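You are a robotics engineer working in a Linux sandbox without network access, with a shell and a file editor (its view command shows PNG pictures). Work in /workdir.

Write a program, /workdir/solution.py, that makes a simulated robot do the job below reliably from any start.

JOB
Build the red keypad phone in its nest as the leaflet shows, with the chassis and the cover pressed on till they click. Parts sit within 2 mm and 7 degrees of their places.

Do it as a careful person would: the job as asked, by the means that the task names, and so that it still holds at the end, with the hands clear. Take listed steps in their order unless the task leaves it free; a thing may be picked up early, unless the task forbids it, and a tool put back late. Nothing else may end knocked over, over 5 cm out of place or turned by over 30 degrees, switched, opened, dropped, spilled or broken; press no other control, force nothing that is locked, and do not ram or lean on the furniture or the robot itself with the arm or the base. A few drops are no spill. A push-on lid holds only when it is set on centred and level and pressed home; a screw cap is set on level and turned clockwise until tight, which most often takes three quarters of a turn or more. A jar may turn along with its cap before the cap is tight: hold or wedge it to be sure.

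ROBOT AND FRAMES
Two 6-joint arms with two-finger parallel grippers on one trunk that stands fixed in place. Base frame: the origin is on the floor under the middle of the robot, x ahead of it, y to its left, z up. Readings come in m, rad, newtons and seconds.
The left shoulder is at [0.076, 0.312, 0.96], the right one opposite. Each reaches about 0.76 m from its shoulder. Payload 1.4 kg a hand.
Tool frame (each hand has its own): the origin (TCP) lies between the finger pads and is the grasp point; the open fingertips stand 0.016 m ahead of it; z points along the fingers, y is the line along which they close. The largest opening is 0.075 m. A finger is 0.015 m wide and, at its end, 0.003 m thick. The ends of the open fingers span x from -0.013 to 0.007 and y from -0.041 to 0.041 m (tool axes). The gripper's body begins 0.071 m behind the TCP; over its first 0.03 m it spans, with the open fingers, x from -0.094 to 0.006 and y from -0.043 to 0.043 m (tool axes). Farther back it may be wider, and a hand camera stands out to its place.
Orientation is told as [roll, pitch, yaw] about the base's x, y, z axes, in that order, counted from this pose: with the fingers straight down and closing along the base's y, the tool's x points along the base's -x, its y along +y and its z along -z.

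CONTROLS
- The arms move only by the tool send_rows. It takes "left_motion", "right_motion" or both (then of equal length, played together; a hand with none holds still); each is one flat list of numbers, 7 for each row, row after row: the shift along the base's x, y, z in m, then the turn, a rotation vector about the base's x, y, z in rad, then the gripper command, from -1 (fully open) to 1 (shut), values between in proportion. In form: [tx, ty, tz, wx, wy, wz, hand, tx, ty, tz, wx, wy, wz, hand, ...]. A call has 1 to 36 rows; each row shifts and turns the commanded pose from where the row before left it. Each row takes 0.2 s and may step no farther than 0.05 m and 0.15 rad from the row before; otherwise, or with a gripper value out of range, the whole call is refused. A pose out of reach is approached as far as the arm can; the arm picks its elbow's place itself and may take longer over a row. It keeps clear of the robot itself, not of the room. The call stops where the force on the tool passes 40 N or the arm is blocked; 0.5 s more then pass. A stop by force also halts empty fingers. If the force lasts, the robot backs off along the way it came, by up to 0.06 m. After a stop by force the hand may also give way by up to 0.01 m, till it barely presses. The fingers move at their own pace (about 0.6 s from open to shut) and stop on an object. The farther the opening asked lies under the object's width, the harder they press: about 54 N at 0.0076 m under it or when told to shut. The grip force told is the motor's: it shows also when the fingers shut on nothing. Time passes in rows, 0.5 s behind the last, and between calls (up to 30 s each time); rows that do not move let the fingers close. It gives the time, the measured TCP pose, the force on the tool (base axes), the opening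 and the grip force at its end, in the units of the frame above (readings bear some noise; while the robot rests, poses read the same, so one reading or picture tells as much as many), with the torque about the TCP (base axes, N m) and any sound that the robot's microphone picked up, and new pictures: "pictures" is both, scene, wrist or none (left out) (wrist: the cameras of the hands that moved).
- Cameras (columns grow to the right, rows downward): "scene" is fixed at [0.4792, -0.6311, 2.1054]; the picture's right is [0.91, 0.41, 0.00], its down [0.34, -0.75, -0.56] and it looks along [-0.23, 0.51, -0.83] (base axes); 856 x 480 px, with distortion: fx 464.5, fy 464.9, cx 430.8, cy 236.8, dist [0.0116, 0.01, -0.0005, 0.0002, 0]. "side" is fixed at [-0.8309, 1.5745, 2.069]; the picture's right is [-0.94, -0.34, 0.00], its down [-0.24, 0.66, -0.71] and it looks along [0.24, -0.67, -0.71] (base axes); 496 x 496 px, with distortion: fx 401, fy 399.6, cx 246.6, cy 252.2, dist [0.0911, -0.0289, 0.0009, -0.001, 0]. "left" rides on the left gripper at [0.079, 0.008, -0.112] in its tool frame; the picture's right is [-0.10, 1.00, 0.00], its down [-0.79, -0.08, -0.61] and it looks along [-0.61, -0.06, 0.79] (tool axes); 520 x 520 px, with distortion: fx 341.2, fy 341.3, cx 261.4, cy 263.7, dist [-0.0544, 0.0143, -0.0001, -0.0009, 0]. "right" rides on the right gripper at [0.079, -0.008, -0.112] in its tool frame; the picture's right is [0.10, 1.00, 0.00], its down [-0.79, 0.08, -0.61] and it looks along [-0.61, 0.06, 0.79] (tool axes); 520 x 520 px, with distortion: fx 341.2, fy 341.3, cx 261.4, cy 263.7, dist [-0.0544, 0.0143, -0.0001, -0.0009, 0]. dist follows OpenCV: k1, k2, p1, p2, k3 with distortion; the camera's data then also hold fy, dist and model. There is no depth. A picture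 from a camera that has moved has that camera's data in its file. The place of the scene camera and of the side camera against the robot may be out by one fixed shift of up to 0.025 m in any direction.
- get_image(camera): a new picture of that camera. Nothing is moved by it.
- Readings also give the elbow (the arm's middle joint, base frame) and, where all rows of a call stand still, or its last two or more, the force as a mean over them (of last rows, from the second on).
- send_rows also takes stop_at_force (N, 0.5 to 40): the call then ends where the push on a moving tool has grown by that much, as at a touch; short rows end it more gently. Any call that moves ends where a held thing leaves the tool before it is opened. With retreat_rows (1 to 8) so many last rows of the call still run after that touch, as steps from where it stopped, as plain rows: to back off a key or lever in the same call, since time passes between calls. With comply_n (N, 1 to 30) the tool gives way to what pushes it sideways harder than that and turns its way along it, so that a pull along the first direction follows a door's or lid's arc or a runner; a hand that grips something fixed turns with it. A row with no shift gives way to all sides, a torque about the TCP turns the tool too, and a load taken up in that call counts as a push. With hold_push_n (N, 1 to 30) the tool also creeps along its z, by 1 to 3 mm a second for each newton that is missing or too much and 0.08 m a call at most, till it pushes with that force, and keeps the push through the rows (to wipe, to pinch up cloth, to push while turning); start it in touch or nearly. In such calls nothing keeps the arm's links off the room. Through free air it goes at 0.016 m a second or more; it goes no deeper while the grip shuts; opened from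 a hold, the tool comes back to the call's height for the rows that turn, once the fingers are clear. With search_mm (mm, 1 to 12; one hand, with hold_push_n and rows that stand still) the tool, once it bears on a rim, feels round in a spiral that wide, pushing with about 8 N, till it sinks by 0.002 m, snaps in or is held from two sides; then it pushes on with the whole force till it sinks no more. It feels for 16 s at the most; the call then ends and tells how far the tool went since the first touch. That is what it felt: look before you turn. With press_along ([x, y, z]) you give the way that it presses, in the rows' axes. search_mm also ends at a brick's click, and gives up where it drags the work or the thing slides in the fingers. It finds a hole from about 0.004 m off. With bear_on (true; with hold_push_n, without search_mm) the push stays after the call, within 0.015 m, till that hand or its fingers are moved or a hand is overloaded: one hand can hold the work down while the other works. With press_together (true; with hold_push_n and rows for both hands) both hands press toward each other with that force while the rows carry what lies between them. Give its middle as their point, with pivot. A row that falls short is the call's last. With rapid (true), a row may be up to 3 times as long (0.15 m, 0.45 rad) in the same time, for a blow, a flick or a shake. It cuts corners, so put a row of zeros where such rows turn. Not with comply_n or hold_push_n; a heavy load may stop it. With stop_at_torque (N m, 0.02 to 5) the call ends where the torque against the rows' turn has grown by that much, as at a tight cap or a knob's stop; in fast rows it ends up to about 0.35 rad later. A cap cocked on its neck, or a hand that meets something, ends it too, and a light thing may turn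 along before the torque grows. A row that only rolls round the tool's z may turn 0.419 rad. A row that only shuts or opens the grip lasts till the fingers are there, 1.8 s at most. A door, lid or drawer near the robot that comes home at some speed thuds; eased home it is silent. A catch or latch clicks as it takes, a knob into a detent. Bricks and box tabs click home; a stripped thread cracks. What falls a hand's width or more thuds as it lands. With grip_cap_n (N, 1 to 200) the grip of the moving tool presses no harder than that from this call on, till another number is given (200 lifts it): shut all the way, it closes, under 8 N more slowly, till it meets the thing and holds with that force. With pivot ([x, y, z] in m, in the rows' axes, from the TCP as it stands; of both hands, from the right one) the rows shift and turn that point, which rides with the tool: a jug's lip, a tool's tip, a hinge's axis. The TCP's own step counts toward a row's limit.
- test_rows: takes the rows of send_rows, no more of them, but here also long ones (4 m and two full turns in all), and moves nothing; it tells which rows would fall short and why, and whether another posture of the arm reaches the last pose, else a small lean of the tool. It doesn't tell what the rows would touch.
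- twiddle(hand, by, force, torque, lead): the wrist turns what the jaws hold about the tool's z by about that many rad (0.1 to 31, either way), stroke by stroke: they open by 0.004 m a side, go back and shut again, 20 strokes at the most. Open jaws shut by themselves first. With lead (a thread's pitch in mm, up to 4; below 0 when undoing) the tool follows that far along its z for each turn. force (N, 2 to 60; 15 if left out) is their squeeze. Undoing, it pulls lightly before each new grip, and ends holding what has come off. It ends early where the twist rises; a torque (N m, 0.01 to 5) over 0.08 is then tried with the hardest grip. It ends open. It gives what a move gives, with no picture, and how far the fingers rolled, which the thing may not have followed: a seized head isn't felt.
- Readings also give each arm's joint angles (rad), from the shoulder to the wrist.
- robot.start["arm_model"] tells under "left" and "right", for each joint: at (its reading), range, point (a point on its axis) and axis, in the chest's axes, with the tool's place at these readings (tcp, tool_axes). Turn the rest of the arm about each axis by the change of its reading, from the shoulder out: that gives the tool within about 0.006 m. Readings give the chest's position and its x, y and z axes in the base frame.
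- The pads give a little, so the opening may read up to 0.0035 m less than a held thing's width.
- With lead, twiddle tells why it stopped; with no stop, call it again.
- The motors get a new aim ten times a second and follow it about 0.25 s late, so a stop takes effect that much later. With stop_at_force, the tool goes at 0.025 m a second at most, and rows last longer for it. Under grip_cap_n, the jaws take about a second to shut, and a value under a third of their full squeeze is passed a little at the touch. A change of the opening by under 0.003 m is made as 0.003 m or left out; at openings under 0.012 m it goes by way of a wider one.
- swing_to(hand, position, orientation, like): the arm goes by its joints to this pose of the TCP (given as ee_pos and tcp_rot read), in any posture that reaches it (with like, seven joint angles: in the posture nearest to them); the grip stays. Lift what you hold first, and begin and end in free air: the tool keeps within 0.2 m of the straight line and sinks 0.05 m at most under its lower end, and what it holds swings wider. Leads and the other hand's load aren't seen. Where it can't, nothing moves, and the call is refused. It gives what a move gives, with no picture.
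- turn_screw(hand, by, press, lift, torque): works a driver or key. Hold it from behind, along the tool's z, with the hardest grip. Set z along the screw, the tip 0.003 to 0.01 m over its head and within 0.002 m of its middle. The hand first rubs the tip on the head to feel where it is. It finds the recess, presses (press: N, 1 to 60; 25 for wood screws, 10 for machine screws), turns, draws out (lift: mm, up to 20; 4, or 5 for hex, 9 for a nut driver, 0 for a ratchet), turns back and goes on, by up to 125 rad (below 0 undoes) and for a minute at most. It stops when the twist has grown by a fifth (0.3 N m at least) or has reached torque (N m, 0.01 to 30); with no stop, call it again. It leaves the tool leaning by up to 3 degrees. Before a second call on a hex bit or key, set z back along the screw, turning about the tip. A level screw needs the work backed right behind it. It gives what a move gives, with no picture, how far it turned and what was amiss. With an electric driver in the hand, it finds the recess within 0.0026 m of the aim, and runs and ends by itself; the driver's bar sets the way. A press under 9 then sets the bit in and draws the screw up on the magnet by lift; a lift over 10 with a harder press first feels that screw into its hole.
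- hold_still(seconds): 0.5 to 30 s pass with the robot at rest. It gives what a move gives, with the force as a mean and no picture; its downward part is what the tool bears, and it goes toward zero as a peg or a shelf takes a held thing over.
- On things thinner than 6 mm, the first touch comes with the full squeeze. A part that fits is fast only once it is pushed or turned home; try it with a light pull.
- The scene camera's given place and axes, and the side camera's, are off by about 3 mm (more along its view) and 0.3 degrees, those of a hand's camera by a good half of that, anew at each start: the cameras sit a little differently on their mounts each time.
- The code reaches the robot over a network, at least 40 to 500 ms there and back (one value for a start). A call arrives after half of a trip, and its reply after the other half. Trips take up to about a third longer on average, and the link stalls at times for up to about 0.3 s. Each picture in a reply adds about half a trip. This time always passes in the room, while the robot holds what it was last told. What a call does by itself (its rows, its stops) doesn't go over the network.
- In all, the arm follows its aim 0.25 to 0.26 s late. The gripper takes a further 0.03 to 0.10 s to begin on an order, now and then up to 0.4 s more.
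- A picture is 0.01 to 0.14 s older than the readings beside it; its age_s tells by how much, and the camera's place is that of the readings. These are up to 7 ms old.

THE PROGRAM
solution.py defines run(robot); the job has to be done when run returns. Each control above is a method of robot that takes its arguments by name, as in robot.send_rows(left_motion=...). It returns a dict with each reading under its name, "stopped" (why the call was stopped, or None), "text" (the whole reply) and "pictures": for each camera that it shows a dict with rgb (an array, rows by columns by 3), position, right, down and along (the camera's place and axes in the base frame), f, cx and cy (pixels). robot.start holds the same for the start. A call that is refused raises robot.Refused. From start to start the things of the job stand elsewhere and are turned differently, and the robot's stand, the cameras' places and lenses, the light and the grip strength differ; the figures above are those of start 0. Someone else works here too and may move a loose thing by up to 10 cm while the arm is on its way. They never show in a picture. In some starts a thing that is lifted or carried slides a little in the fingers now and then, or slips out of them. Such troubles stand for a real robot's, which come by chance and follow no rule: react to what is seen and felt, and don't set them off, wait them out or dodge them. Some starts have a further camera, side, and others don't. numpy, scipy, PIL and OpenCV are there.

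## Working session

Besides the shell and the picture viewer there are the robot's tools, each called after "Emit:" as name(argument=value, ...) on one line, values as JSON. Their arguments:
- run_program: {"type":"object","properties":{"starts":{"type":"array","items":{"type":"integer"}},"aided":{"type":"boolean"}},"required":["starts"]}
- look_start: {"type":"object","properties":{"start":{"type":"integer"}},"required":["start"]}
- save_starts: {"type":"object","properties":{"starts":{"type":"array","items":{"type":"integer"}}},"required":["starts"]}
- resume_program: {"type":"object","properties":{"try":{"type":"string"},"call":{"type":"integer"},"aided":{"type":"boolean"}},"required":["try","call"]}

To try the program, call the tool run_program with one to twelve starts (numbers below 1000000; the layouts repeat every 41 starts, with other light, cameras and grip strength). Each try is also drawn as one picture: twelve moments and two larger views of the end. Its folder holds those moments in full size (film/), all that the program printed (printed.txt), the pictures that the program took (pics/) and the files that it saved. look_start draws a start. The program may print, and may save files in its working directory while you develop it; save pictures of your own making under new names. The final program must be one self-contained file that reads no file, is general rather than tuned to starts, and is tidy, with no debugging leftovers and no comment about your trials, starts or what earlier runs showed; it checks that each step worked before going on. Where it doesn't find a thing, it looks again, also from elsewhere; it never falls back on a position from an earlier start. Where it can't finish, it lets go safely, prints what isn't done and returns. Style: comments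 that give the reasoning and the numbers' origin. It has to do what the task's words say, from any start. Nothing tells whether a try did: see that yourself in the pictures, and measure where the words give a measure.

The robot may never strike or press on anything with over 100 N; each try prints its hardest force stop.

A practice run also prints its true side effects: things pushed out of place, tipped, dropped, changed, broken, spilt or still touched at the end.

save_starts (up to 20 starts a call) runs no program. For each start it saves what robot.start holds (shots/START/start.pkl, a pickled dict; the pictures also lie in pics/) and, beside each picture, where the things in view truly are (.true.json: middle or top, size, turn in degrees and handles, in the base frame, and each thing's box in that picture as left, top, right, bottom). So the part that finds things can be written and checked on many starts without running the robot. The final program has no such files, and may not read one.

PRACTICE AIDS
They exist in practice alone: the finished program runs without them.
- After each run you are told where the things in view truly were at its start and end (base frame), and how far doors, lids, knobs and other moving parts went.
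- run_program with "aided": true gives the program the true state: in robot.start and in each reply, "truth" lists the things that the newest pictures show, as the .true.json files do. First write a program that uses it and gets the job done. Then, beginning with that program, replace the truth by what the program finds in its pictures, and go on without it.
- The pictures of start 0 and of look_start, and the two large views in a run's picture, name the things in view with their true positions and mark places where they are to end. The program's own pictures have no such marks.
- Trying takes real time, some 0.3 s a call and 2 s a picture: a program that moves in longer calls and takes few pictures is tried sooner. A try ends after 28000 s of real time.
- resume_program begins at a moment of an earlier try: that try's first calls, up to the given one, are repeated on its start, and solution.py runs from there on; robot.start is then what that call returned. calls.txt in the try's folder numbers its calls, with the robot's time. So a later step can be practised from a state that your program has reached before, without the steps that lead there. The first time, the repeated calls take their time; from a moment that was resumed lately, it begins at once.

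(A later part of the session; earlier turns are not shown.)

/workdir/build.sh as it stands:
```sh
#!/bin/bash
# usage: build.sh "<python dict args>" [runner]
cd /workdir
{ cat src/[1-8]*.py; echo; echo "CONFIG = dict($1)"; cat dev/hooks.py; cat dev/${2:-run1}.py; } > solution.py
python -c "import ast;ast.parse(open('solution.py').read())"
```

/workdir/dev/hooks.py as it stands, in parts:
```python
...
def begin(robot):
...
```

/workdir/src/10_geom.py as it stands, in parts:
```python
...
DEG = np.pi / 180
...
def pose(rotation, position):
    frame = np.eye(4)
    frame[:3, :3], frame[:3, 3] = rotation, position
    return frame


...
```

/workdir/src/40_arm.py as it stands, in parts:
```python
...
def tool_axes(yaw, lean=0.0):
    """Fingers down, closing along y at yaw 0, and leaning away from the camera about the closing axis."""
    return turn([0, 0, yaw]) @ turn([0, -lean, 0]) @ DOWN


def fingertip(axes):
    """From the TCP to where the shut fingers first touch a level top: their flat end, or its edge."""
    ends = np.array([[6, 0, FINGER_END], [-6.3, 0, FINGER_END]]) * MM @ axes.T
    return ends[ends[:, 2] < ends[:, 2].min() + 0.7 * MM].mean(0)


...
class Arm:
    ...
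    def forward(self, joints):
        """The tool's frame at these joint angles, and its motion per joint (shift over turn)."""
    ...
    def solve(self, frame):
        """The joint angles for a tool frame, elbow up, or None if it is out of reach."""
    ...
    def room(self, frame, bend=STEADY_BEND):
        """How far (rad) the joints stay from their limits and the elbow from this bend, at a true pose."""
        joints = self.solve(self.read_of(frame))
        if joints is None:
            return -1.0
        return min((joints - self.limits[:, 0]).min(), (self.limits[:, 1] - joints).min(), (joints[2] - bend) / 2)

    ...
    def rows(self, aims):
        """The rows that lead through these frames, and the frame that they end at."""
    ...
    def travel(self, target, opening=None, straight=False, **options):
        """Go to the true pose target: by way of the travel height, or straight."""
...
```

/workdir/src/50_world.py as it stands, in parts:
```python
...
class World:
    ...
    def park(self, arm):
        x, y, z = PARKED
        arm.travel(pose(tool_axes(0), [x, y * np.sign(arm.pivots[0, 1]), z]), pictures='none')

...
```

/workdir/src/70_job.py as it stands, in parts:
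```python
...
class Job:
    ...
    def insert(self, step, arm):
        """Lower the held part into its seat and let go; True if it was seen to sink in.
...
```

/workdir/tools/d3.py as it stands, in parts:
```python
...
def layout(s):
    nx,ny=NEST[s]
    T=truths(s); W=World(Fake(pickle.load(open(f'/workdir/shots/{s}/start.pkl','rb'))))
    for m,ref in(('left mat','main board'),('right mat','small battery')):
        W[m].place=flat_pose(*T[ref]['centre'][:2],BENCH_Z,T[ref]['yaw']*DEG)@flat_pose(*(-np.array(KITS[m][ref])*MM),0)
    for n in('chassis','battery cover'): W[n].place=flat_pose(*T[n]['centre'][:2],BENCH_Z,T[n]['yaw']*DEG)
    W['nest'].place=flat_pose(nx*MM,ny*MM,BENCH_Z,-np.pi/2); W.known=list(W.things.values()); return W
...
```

```bash
cd /workdir; cat src/30_vision.py; python tools/top.py 3 6 11 22 24 32 33 34 37
```

```text
# ------------------------------------------------------------------ seeing

SURE = (0, 0, 0, 0, 0, 0)


def tints(rgb):
    """Colours as log ratios of red and blue to green, which shade leaves alone, and log brightness."""
    logs = np.log(np.asarray(rgb, np.float32) + 12)
    return np.stack([logs[..., 0] - logs[..., 1], logs[..., 2] - logs[..., 1], logs.mean(-1)], -1)


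def hues(rgb):
    """Tints with the brightness played down: a shadow can reverse its step at an edge, but not the hue's."""
    return tints(rgb) * np.float32([1, 1, 0.4])


class Thing:
    """A rigid thing: its shape, and its place in the frame of its host.

    The host is what carries it (a mat, the nest, the chassis, a hand), or None for what lies
    on the bench. Pictures may move the place away from the expected one as far as the doubt
    allows: the standard deviations of three shifts (mm) and three turns (degrees), in its own axes.
    """

    def __init__(self, name, shape, place, doubt=SURE, host=None):
        self.name, self.shape = name, shape
        self.put(place, doubt, host)

    def put(self, place, doubt, host=None):
        self.place, self.expected, self.host = place, place, host
        self.doubt = np.array(doubt, float) * [MM, MM, MM, DEG, DEG, DEG]

    def lay(self, frame, doubt, host=None):
        """The same for a place in the base frame."""
        self.put(inverse(host.frame) @ frame if host else frame, doubt, host)

    def chain(self):
        return [self] + (self.host.chain() if self.host else [])

    @property
    def frame(self):
        return self.host.frame @ self.place if self.host else self.place


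class View:
    """One picture of a hand's camera; the camera is a Thing riding on the hand."""

    def __init__(self, picture, camera, opening):
        self.camera, self.opening, self.cast = camera, opening, np.zeros(3)
        self.rgb = picture['rgb']
        self.size = np.array(self.rgb.shape[1::-1])
        self.focal = np.array([picture['f'], picture.get('fy', picture['f'])])
        self.centre = np.array([picture['cx'], picture['cy']])
        self.dist = np.array(picture.get('dist', np.zeros(5)), float)
        self.smooth = cv2.GaussianBlur(self.rgb.astype(np.float32), (0, 0), 0.6)
        self.free = self.free_of_hand()
        # How much darker a pixel is than its surroundings, scaled to compare with the step at an edge.
        light = np.log(self.smooth.mean(2) + 12)
        self.darkness = 250 * (cv2.GaussianBlur(light, (0, 0), 2.5) - cv2.GaussianBlur(light, (0, 0), 0.9))

    def pin(self, thing):
        """Keep this view where it is against a thing, whatever the hand does next."""
        self.camera = Thing('eye', None, inverse(thing.frame) @ self.camera.frame, SURE, thing)
        return self

    def pixels(self, points):
        """Where points, given in the camera's axes, show in the picture."""
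        depth = np.maximum(points[..., 2], 1e-3)
        x, y = np.clip(points[..., 0] / depth, -2, 2), np.clip(points[..., 1] / depth, -2, 2)
        k1, k2, p1, p2, k3 = self.dist
        r2 = x * x + y * y
        gain = 1 + r2 * (k1 + r2 * (k2 + r2 * k3))
        bent = np.stack([x * gain + 2 * p1 * x * y + p2 * (r2 + 2 * x * x),
                         y * gain + p1 * (r2 + 2 * y * y) + 2 * p2 * x * y], -1)
        return bent * self.focal + self.centre

    def project(self, points):
        return self.pixels(apply(inverse(self.camera.frame), points))

    def free_of_hand(self, margin=3):
        """Mask of the pixels that neither fingers nor gripper body hide."""
        hidden = np.zeros(self.rgb.shape[:2], np.uint8)
        for side in (-1, 1):
            for piece in FINGER_PIECES:
                corners = finger_points(piece, side, self.opening)
                outline = self.pixels(apply(inverse(self.camera.place), corners))
                cv2.fillConvexPoly(hidden, cv2.convexHull(np.round(outline).astype(np.int32)), 1)
        hidden[int(self.centre[1] + BODY_BELOW * self.focal[1]):] = 1
        hidden[[0, -1]] = hidden[:, [0, -1]] = 1
        return cv2.dilate(hidden, np.ones((2 * margin + 1,) * 2, np.uint8)) == 0

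    def shows(self, pixels):
        index = np.clip(np.round(pixels), 0, self.size - 1).astype(int)
        return self.free[index[..., 1], index[..., 0]]

    def colours(self, pixels):
        grid = pixels.astype(np.float32)
        return cv2.remap(self.smooth, grid[..., 0], grid[..., 1], cv2.INTER_CUBIC,
                         borderMode=cv2.BORDER_REPLICATE)


def cast(things, origin, rays):
    """Trace rays through the things' blocks: (length, colour, thing index) of the first hits."""
    length = np.where(rays[:, 2] < 0, (BENCH_Z - origin[2]) / np.minimum(rays[:, 2], -1e-6), 1e3)
    colour = np.tile(np.array(BENCH, float), (len(rays), 1))
    owner = np.full(len(rays), -1)
    for number, thing in enumerate(things):
        shape, back = thing.shape, inverse(thing.frame)
        start = apply(back, origin)
        local = rays @ back[:3, :3].T
        rate = 1 / np.where(np.abs(local) < 1e-9, 1e-9, local)
        a, b = (shape.low.min(0) - start) * rate, (shape.high.max(0) - start) * rate
        near = np.nonzero(np.minimum(a, b).max(1) <= np.maximum(a, b).min(1))[0]
        if not len(near):
            continue
        low, high, middle, straight, radius, wall = (values[:len(shape.colour)] for values in (
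            shape.low, shape.high, shape.middle, shape.straight, shape.radius, shape.wall))
        a, b = (low - start) * rate[near, None], (high - start) * rate[near, None]
        entries = np.minimum(a, b)
        entry, leave = entries.max(2), np.maximum(a, b).min(2)
        on_top = entries[..., 2] == entry
        # How far inside the rounded outline the ray is, on entering and on leaving a block.
        inside = []
        for way in (entry, leave):
            beyond = np.abs(start[:2] + way[..., None] * local[near, None, :2] - middle) - straight
            outside = np.maximum(beyond, 0)
            inside.append(radius - np.hypot(outside[..., 0], outside[..., 1]) - np.minimum(beyond.max(2), 0))
        hits = (entry <= leave) & (entry > 0) & (np.maximum(*inside) > -1e-7)
        hollow = inside[0] > wall
        on_top = np.where(hollow, inside[1] > 1e-6, on_top)
        entry = np.where(hits, np.where(hollow, leave, entry), np.inf)
        block, rows = entry.argmin(1), np.arange(len(near))
        first = entry[rows, block] < length[near]
        rows, block, near = rows[first], block[first], near[first]
        length[near], owner[near] = entry[rows, block], number
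        colour[near] = shape.colour[block] * np.where(on_top[rows, block], 1, SIDE_SHADE)[:, None]
    return length, colour, owner


class Edges:
    """The points of the things' edges that a view should show, with the colour step at each."""

    def __init__(self, view, things, tracked=None):
        self.view, self.things = view, things
        camera = view.camera.frame
        found = []
        for number, thing in enumerate(things):
            if tracked is not None and thing not in tracked:
                continue
            shape, to_camera = thing.shape, inverse(camera) @ thing.frame
            points = apply(to_camera, shape.points)
            pixels = view.pixels(points)
            along = view.pixels(apply(to_camera, shape.points + shape.along * shape.spacing[:, None])) - pixels
            spacing = np.linalg.norm(along, axis=1) + 1e-9
            # About one point in 3.5 px: closer ones would only repeat each other.
            keep = (points[:, 2] > 0.03) & view.shows(pixels) & (shape.lot < spacing / (3.5 if shape.size[0] > 0.03 else 1.5))
            normal = along[keep, ::-1] / spacing[keep, None] * [-1, 1]
            found.append((np.full(keep.sum(), number), np.nonzero(keep)[0], points[keep], normal, shape.lines[keep]))
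        owner, index, points, normal, lines = (np.concatenate(column) for column in zip(*found))
        across = np.array([-2.2, -0.7, 0.7, 2.2])
        rays = np.repeat((points / points[:, 2:])[:, None], 4, 1)
        rays[..., :2] += normal[:, None] * across[:, None] / view.focal
        depth, colour, hit = cast(things, camera[:3, 3], rays.reshape(-1, 3) @ camera[:3, :3].T)
        depth, colour, hit = depth.reshape(-1, 4), colour.reshape(-1, 4, 3), hit.reshape(-1, 4)
        steps = np.diff(hues(colour), axis=1)
        # The three steps' strengths, in brightness or in hue, on the scale of the colour values.
        sizes = np.maximum(np.linalg.norm(np.diff(colour, axis=1), axis=2), 300 * np.linalg.norm(steps[..., :2], axis=2))
        strength, beside = sizes[:, 1], sizes[:, [0, 2]].max(1)
        seen = (hit[:, 1:3] == owner[:, None]).any(1) & (depth[:, 1:3].min(1) > points[:, 2] - 1.5 * MM)
        # A second edge right beside this one would pull it off its place.
        keep = seen & np.choose(lines + 1, [colour.max((1, 2)) < 180, (strength > 45) & (beside < 0.6 * strength),
                                            sizes.max(1) < 45])
        strength[lines != 0], beside[lines != 0] = 120, 0
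        self.owner, self.index, self.normal = owner[keep], index[keep], normal[keep]
        self.lines = lines[keep]
        self.step = steps[keep, 1] / (np.linalg.norm(steps[keep, 1], axis=1, keepdims=True) + 1e-9)
        self.trust = np.minimum(strength[keep] / 120, 1) / (1 + 3 * beside[keep] / strength[keep])
        self.local = np.zeros((len(self.owner), 3))
        for number in np.unique(self.owner):
            mine = self.owner == number
            self.local[mine] = things[number].shape.points[self.index[mine]]
            self.trust[mine] *= things[number].shape.trust[self.index[mine]]

    def in_camera(self):
        points, back = np.zeros_like(self.local), inverse(self.view.camera.frame)
        for number in np.unique(self.owner):
            mine = self.owner == number
            points[mine] = apply(back @ self.things[number].frame, self.local[mine])
        return points

    def search(self, reach):
        """Find each edge in the picture, up to reach pixels to either side."""
        pixels = self.view.pixels(self.in_camera())
        across = np.arange(-reach - 1, reach + 1.01, 0.5)
        line = pixels[:, None] + self.normal[:, None] * across[:, None]
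        sideways = (self.normal[:, ::-1] * [1, -1])[:, None]
        profile = sum(self.view.colours(line + sideways * shift) for shift in (-1, 0, 1)) / 3
        size = np.linalg.norm(profile[:, 2:] - profile[:, :-2], axis=2)
        hue = hues(np.maximum(profile, 0))
        slope = cv2.blur(hue[:, 2:] - hue[:, :-2], (3, 1))
        match = (slope * self.step[:, None]).sum(2) / (np.linalg.norm(slope, axis=2) + 1e-6)
        score = size * np.clip(0.3 + match, 0, 1)
        grid = line[:, 1:-1].astype(np.float32)
        shade = cv2.remap(self.view.darkness, grid[..., 0], grid[..., 1], cv2.INTER_CUBIC) * self.lines[:, None]
        score = np.where(self.lines[:, None], shade.clip(0), score)
        middle = score[:, 1:-1]
        peaks = (middle >= score[:, :-2]) & (middle > score[:, 2:]) & self.view.shows(line[:, 2:-2])
        ranked = np.sqrt(middle) * peaks * np.exp(-0.5 * (across[2:-2] / reach) ** 2)
        best, rows = ranked.argmax(1) + 1, np.arange(len(pixels))
        before, peak, after = score[rows, best - 1], score[rows, best], score[rows, best + 1]
        fine = np.clip(0.25 * (before - after) / np.minimum(before - 2 * peak + after, -1e-6), -0.5, 0.5)
        self.found = pixels + self.normal * (across[best + 1] + fine)[:, None]
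        self.weight = self.trust * (ranked.max(1) > 0) * np.clip((peak - 4) / 16, 0, 1)

    def misses(self):
        return ((self.view.pixels(self.in_camera()) - self.found) * self.normal).sum(1)

    def slopes(self, free):
        """How each miss changes with a step of each of the free things."""
        camera, points = self.view.camera, self.in_camera()
        push = np.c_[self.normal * self.view.focal, np.zeros(len(points))] / points[:, 2:]
        push[:, 2] = -(push[:, :2] * points[:, :2]).sum(1) / points[:, 2]
        columns = []
        for thing in free:
            moved = np.array([thing in other.chain() for other in self.things], float)[self.owner]
            moved -= thing in camera.chain()
            to_thing = inverse(thing.frame) @ camera.frame
            local_push = push @ to_thing[:3, :3].T * moved[:, None]
            columns += [local_push, np.cross(apply(to_thing, points), local_push)]
        return np.hstack(columns)

    def agreement(self, thing=None, within=1.0):
        """(share, number) of the expected edge points that the picture has where they should be."""
        mine = np.ones(len(self.owner), bool) if thing is None else self.owner == self.things.index(thing)
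        good = (np.abs(self.misses()) < within) & (self.weight > 0.25 * self.trust) & mine
        return self.trust[good].sum() / max(self.trust[mine].sum(), 1e-6), int(good.sum())


def fit_views(views, things, free, reaches, tracked=None, blur=1.0):
    """Move the free things, within their doubt, till the edges lie on those of the pictures.

    Neighbouring points err together, so each counts as if it were good to blur pixels only.
    """
    firmness = np.concatenate([1 / np.maximum(thing.doubt, 1e-7) ** 2 for thing in free])
    for number, reach in enumerate(reaches):
        if number == 0 or reaches[number - 1] > 3:
            found = [edges for edges in (Edges(view, things, tracked) for view in views) if len(edges.owner) >= 8]
        if not found:
            break
        for edges in found:
            edges.search(reach)
        for scale in (reach / 2, reach / 3, reach / 4):
            misses, slopes, weight = (np.concatenate(column) for column in zip(
                *[(edges.misses(), edges.slopes(free), edges.weight) for edges in found]))
            weight = weight / (1 + (misses / scale) ** 2) ** 2 / (blur * max(1, reach / 3)) ** 2
            off = np.concatenate([step_between(thing.expected, thing.place) for thing in free])
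            normal = slopes.T @ (slopes * weight[:, None]) + np.diag(firmness)
            steps = -np.linalg.solve(normal, slopes.T @ (weight * misses) + firmness * off)
            for thing, step in zip(free, steps.reshape(-1, 6)):
                thing.place = nudged(thing.place, step)
    return found


def fit(view, things, free, reaches, tracked=None):
    """The same for one picture: its edges, or None if it should show too few."""
    found = fit_views([view], things, free, reaches, tracked)
    return found[0] if found else None


def likeness(edges, points, pick, blur):
    """How well the picture bears out the picked edge points, for each set of places in the camera's axes."""
    view = edges.view
    blurred = cv2.GaussianBlur(hues(view.smooth), (0, 0), blur)
    slope = np.dstack([cv2.Sobel(blurred, -1, 1, 0), cv2.Sobel(blurred, -1, 0, 1)]) / 8
    slope *= view.free[..., None] / (np.linalg.norm(slope, axis=2, keepdims=True) + 0.035 / blur)
    shades = [cv2.GaussianBlur((sign * view.darkness).clip(0), (0, 0), 0.7 * blur) for sign in (1, -1)]
    slope = np.dstack([slope, *(view.free * shade / (shade + 10) for shade in shades)])
    lines = edges.lines[pick, None]
    wanted = np.c_[(edges.normal[pick, :, None] * edges.step[pick, None]).reshape(-1, 6) * (lines == 0), lines == [1, -1]]
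    wanted = wanted.astype(np.float32)
    scores = []
    for batch in np.array_split(points, 1 + len(points) // 500):
        index = np.clip(np.round(view.pixels(batch)), 0, view.size - 1).astype(int)
        scores.append(np.maximum(np.einsum('tpc,pc->tp', slope[index[..., 1], index[..., 0]], wanted), 0).mean(1))
    return np.concatenate(scores)


def strongest(edges, count):
    """A spread of the most trusted edge points."""
    return np.argsort(-edges.trust * (1 + np.cos(np.arange(len(edges.trust)) * 2.4)))[:count]


def camera_turns(view, things, span, tracked=None, count=3):
    """The turns of the camera, up to span about each axis, that best lay the edges on the picture."""
    edges = Edges(view, things, tracked)
    if len(edges.owner) < 8:
        return []
    pick = strongest(edges, 220)
    # 0.8 degrees are 5 px, the width of the blurred edges; a roll moves them half as far.
    tilts, rolls = (np.arange(-round(span / step), round(span / step) + 1) * step
                    for step in (0.8 * DEG, 1.6 * DEG))
    turns = np.stack(np.meshgrid(tilts, tilts, rolls), -1).reshape(-1, 3)
    scores = likeness(edges, edges.in_camera()[pick].astype(np.float32) @ turn(turns).astype(np.float32), pick, 2.5)
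    best = []
    while len(best) < count and scores.max() > 0:
        best.append(turns[scores.argmax()])
        scores[np.linalg.norm((turns - best[-1]) * [1, 1, 0.5], axis=1) < 1.7 * DEG] = 0
    return best


def slide_to_fit(views, things, part):
    """Try the part at all shifts and turns in its own plane, up to three times its doubt, and keep the best."""
    # Steps of about a pixel at the part's rim.
    pace = np.array([0.4 * MM, 0.4 * MM, 0.8 * MM / np.hypot(*part.shape.size[:2])])
    doubt = np.maximum(part.doubt[[0, 1, 5]], pace / 3)
    counts = np.minimum(np.round(3 * doubt / pace), [12, 12, 6])
    steps = np.stack(np.meshgrid(*[np.arange(-count, count + 1) for count in counts]), -1).reshape(-1, 3) * pace
    scores = np.full(len(steps), 1e-9)
    for view in views:
        edges = Edges(view, things, [part])
        if len(edges.owner) >= 4:
            pick = strongest(edges, 120)
            moved = edges.local[pick] @ turn(steps[:, 2:] * [0, 0, -1]) + (steps * [1, 1, 0])[:, None]
            scores += likeness(edges, apply(inverse(view.camera.frame) @ part.frame, moved).astype(np.float32), pick, 0.7)
    x, y, yaw = steps[(scores * (1 - 0.01 * ((steps / doubt) ** 2).sum(1))).argmax()]
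    part.place = part.place @ flat_pose(x, y, 0, yaw)
```

View /workdir/view/top.png

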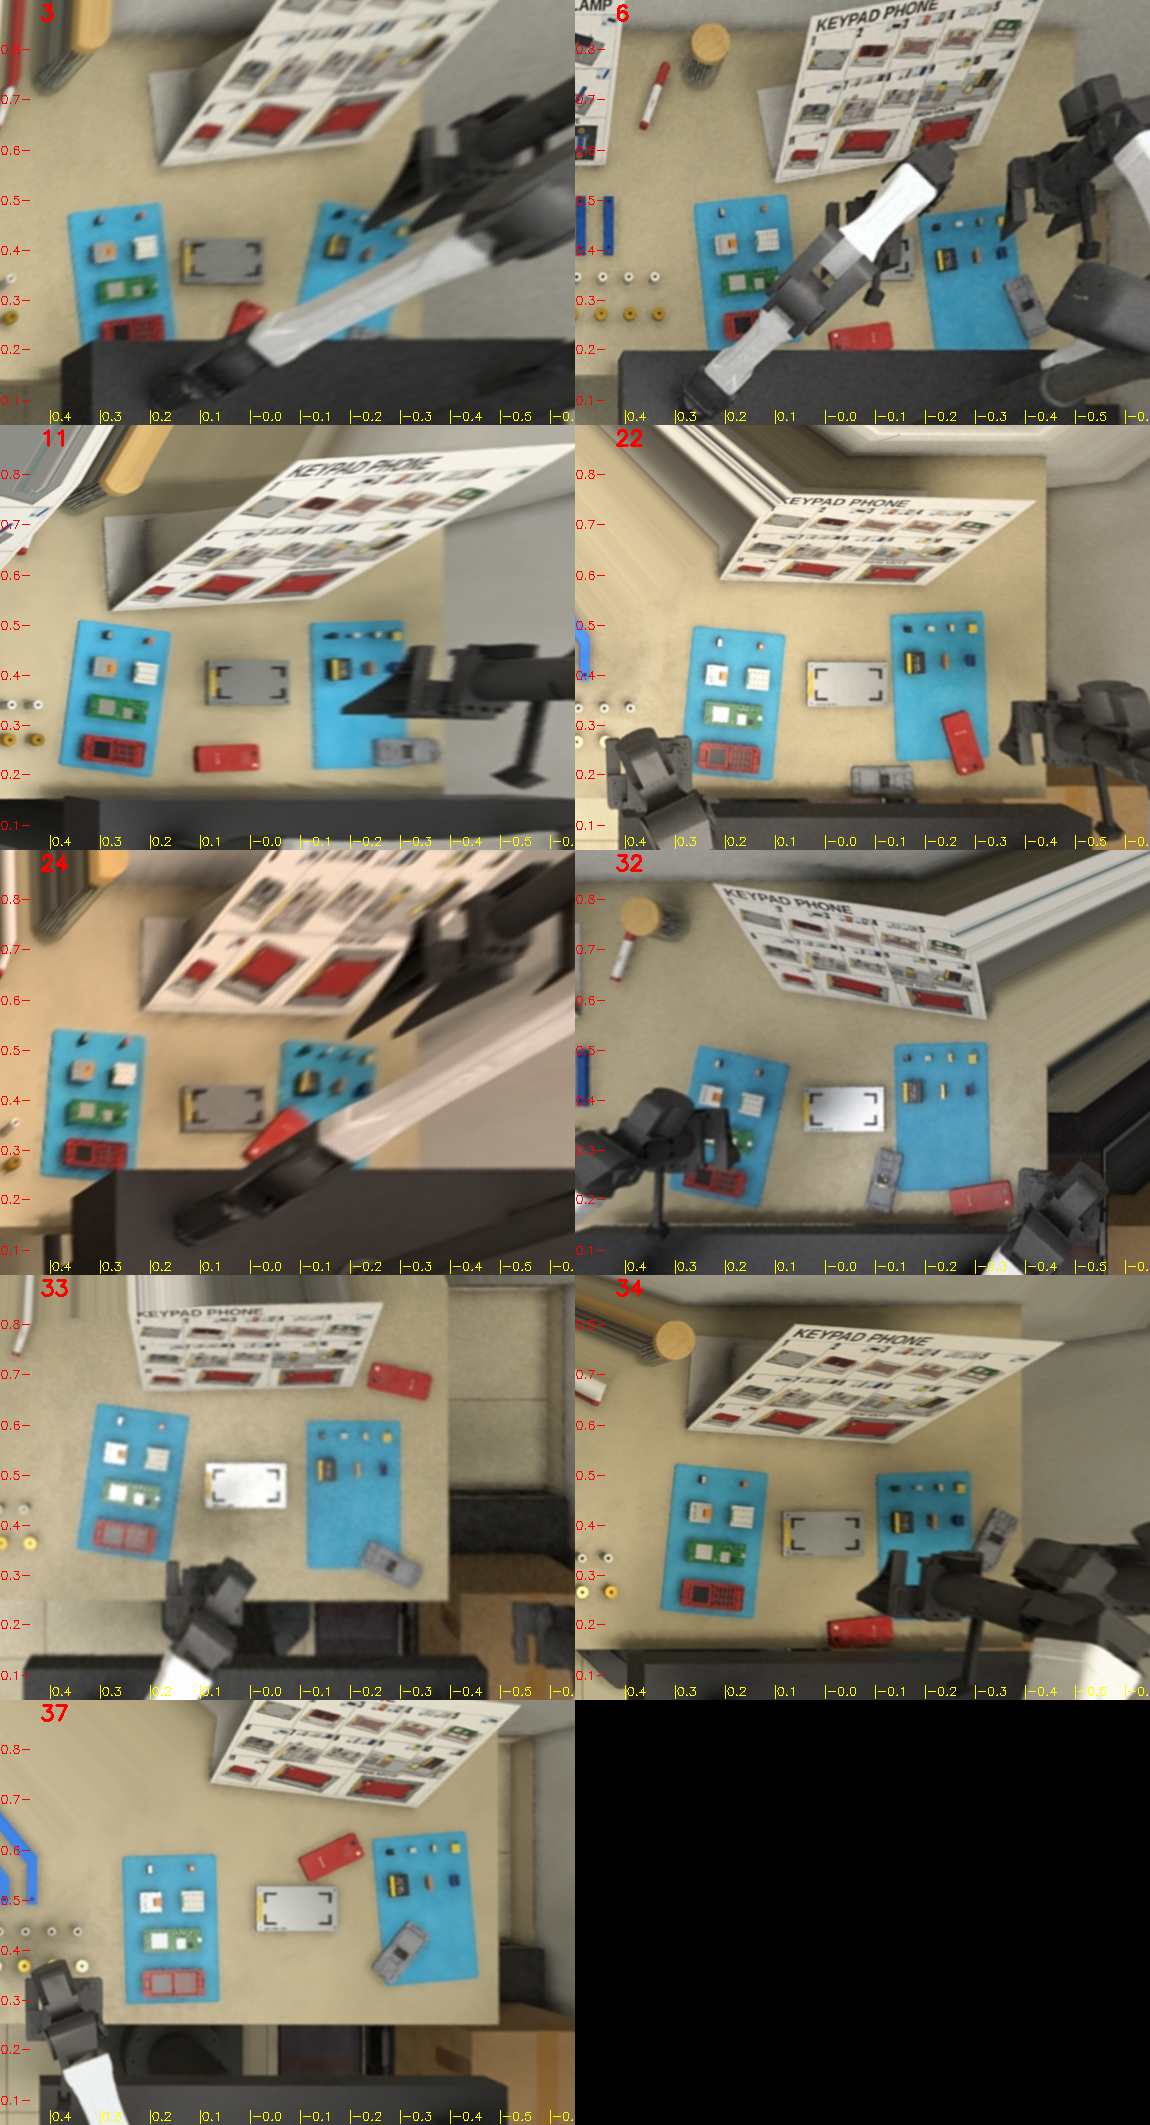

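```bash
cd /workdir; cat > dev/exp15.py <<'EOF'
def run(robot):
    job, index = begin(robot)
    W = job.world; arm = W.arms['right']
    W.park(W.arms['left'])
    arm.travel(pose(tool_axes(0), [0.3, -0.2, 0.85]), 0.0, pictures='none')
    def ok(frame):
        end = arm.solve(frame)
        if end is None: return False
        aims = [arm.forward(arm.joints + (end - arm.joints) * s)[0] for s in (1/3, 2/3, 1)]
        return 'body' not in robot.test_rows(**arm.rows(aims)[0])['text']
    for y in (-0.04, -0.12, -0.25, -0.32, -0.36):
        out = []
        for yaw, lean in ((0, -10), (0, -20), (0, -30), (0, -40), (15, -30), (-15, -30)):
            axes = tool_axes(yaw * DEG, lean * DEG)
            fr = lambda x, z=0.744: pose(axes, [x, y, z] - fingertip(axes))
            lo, hi = 0.10, 0.228
            for _ in range(5):
                m = (lo + hi) / 2
                if ok(fr(m)): hi = m
                else: lo = m
            out.append(f'{yaw}/{lean}: {hi*1000:.0f} r{arm.room(fr(hi)):.2f} up{int(ok(fr(hi, 0.78)))}')
        print(y, ' | '.join(out))
EOF
./build.sh "most=3000" exp15
cat > /tmp/r.py <<'EOF'
import sys; sys.path.insert(0,'/workdir/tools')
from d3 import *
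W=layout(33); arm=W.arms['right']
for lean in (0,10,20,25,30,35,40,45,50):
    axes=tool_axes(0,lean*DEG); o=[]
    for bend,need,z in ((0.7,0.07,0.742),(0.4,0.07,0.793),(0.45,0.03,0.744),(0.3,0.02,0.744),(0.2,0.02,0.775)):
        xs=[x for x in np.arange(.5,.8,.002) if arm.room(pose(axes,[x,-.31,z]-fingertip(axes)),bend)>need]
        o.append(round(max(xs)*1000) if xs else 0)
    print(lean,o)
EOF
python /tmp/r.py
```

```text
0 [528, 538, 546, 550, 546]
10 [566, 576, 584, 588, 586]
20 [612, 622, 630, 634, 630]
25 [634, 646, 652, 656, 654]
30 [656, 668, 674, 678, 676]
35 [678, 690, 696, 700, 698]
40 [698, 712, 718, 722, 720]
45 [718, 734, 736, 740, 740]
50 [736, 752, 754, 760, 760]
```

Emit:
run_program(starts=[75], aided=true)

```text
start 75: the program ran to its end; ended at 22 s after 182 calls; force stops 0; side effects: none; picture: runs/044_start75/film.png
truly, at the start (base frame, m): face shell middle [0.261, 0.24, 0.755], turned -96.0 degrees; earpiece middle [0.494, 0.258, 0.752], turned -96.0 degrees; display middle [0.428, 0.265, 0.752], turned -96.0 degrees; keypad middle [0.42, 0.181, 0.752], turned -96.0 degrees; microphone middle [0.485, 0.174, 0.752], turned -96.0 degrees; main board middle [0.346, 0.231, 0.751], turned -96.0 degrees; camera middle [0.475, -0.131, 0.753], turned -88.0 degrees; torch lamp middle [0.476, -0.175, 0.753], turned -88.0 degrees; loudspeaker middle [0.411, -0.257, 0.753], turned -88.0 degrees; vibration motor middle [0.478, -0.219, 0.753], turned -88.0 degrees; small battery middle [0.408, -0.143, 0.753], turned -88.0 degrees; aerial middle [0.409, -0.205, 0.753], turned -88.0 degrees; test card middle [0.479, -0.263, 0.75], turned -88.0 degrees; chassis middle [0.371, -0.333, 0.747], turned 151.0 degrees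; battery cover middle [0.186, -0.063, 0.746], turned -84.0 degrees; blue parts mat middle [0.357, -0.2, 0.745], turned -88.0 degrees
truly, at the end (base frame, m): face shell middle [0.261, 0.24, 0.755], turned -96.0 degrees; earpiece middle [0.494, 0.258, 0.752], turned -96.0 degrees; display middle [0.428, 0.265, 0.752], turned -96.0 degrees; keypad middle [0.42, 0.181, 0.752], turned -96.0 degrees; microphone middle [0.485, 0.174, 0.752], turned -96.0 degrees; main board middle [0.346, 0.231, 0.751], turned -96.0 degrees; camera middle [0.475, -0.131, 0.753], turned -88.0 degrees; torch lamp middle [0.476, -0.175, 0.753], turned -88.0 degrees; loudspeaker middle [0.411, -0.257, 0.753], turned -88.0 degrees; vibration motor middle [0.478, -0.219, 0.753], turned -88.0 degrees; small battery middle [0.408, -0.143, 0.753], turned -88.0 degrees; aerial middle [0.409, -0.205, 0.753], turned -88.0 degrees; test card middle [0.479, -0.263, 0.75], turned -88.0 degrees; chassis middle [0.371, -0.333, 0.747], turned 151.0 degrees; battery cover middle [0.186, -0.063, 0.746], turned -84.0 degrees; blue parts mat middle [0.357, -0.2, 0.745], turned -88.0 degrees
-0.04 0/-10: 168 r0.71 up0 | 0/-20: 160 r0.67 up0 | 0/-30: 148 r0.62 up0 | 0/-40: 140 r0.56 up0 | 15/-30: 152 r0.54 up0 | -15/-30: 152 r0.70 up0
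-0.12 0/-10: 168 r0.65 up0 | 0/-20: 160 r0.76 up0 | 0/-30: 148 r0.75 up0 | 0/-40: 140 r0.69 up0 | 15/-30: 152 r0.69 up0 | -15/-30: 152 r0.75 up0
-0.25 0/-10: 176 r0.41 up0 | 0/-20: 160 r0.51 up0 | 0/-30: 148 r0.61 up0 | 0/-40: 140 r0.74 up0 | 15/-30: 152 r0.66 up0 | -15/-30: 152 r0.59 up0
-0.32 0/-10: 180 r0.41 up0 | 0/-20: 160 r0.49 up0 | 0/-30: 148 r0.60 up0 | 0/-40: 136 r0.70 up0 | 15/-30: 152 r0.59 up0 | -15/-30: 152 r0.62 up0
-0.36 0/-10: 172 r0.41 up1 | 0/-20: 160 r0.52 up0 | 0/-30: 148 r0.62 up0 | 0/-40: 136 r0.73 up0 | 15/-30: 156 r0.61 up0 | -15/-30: 152 r0.67 up0
```

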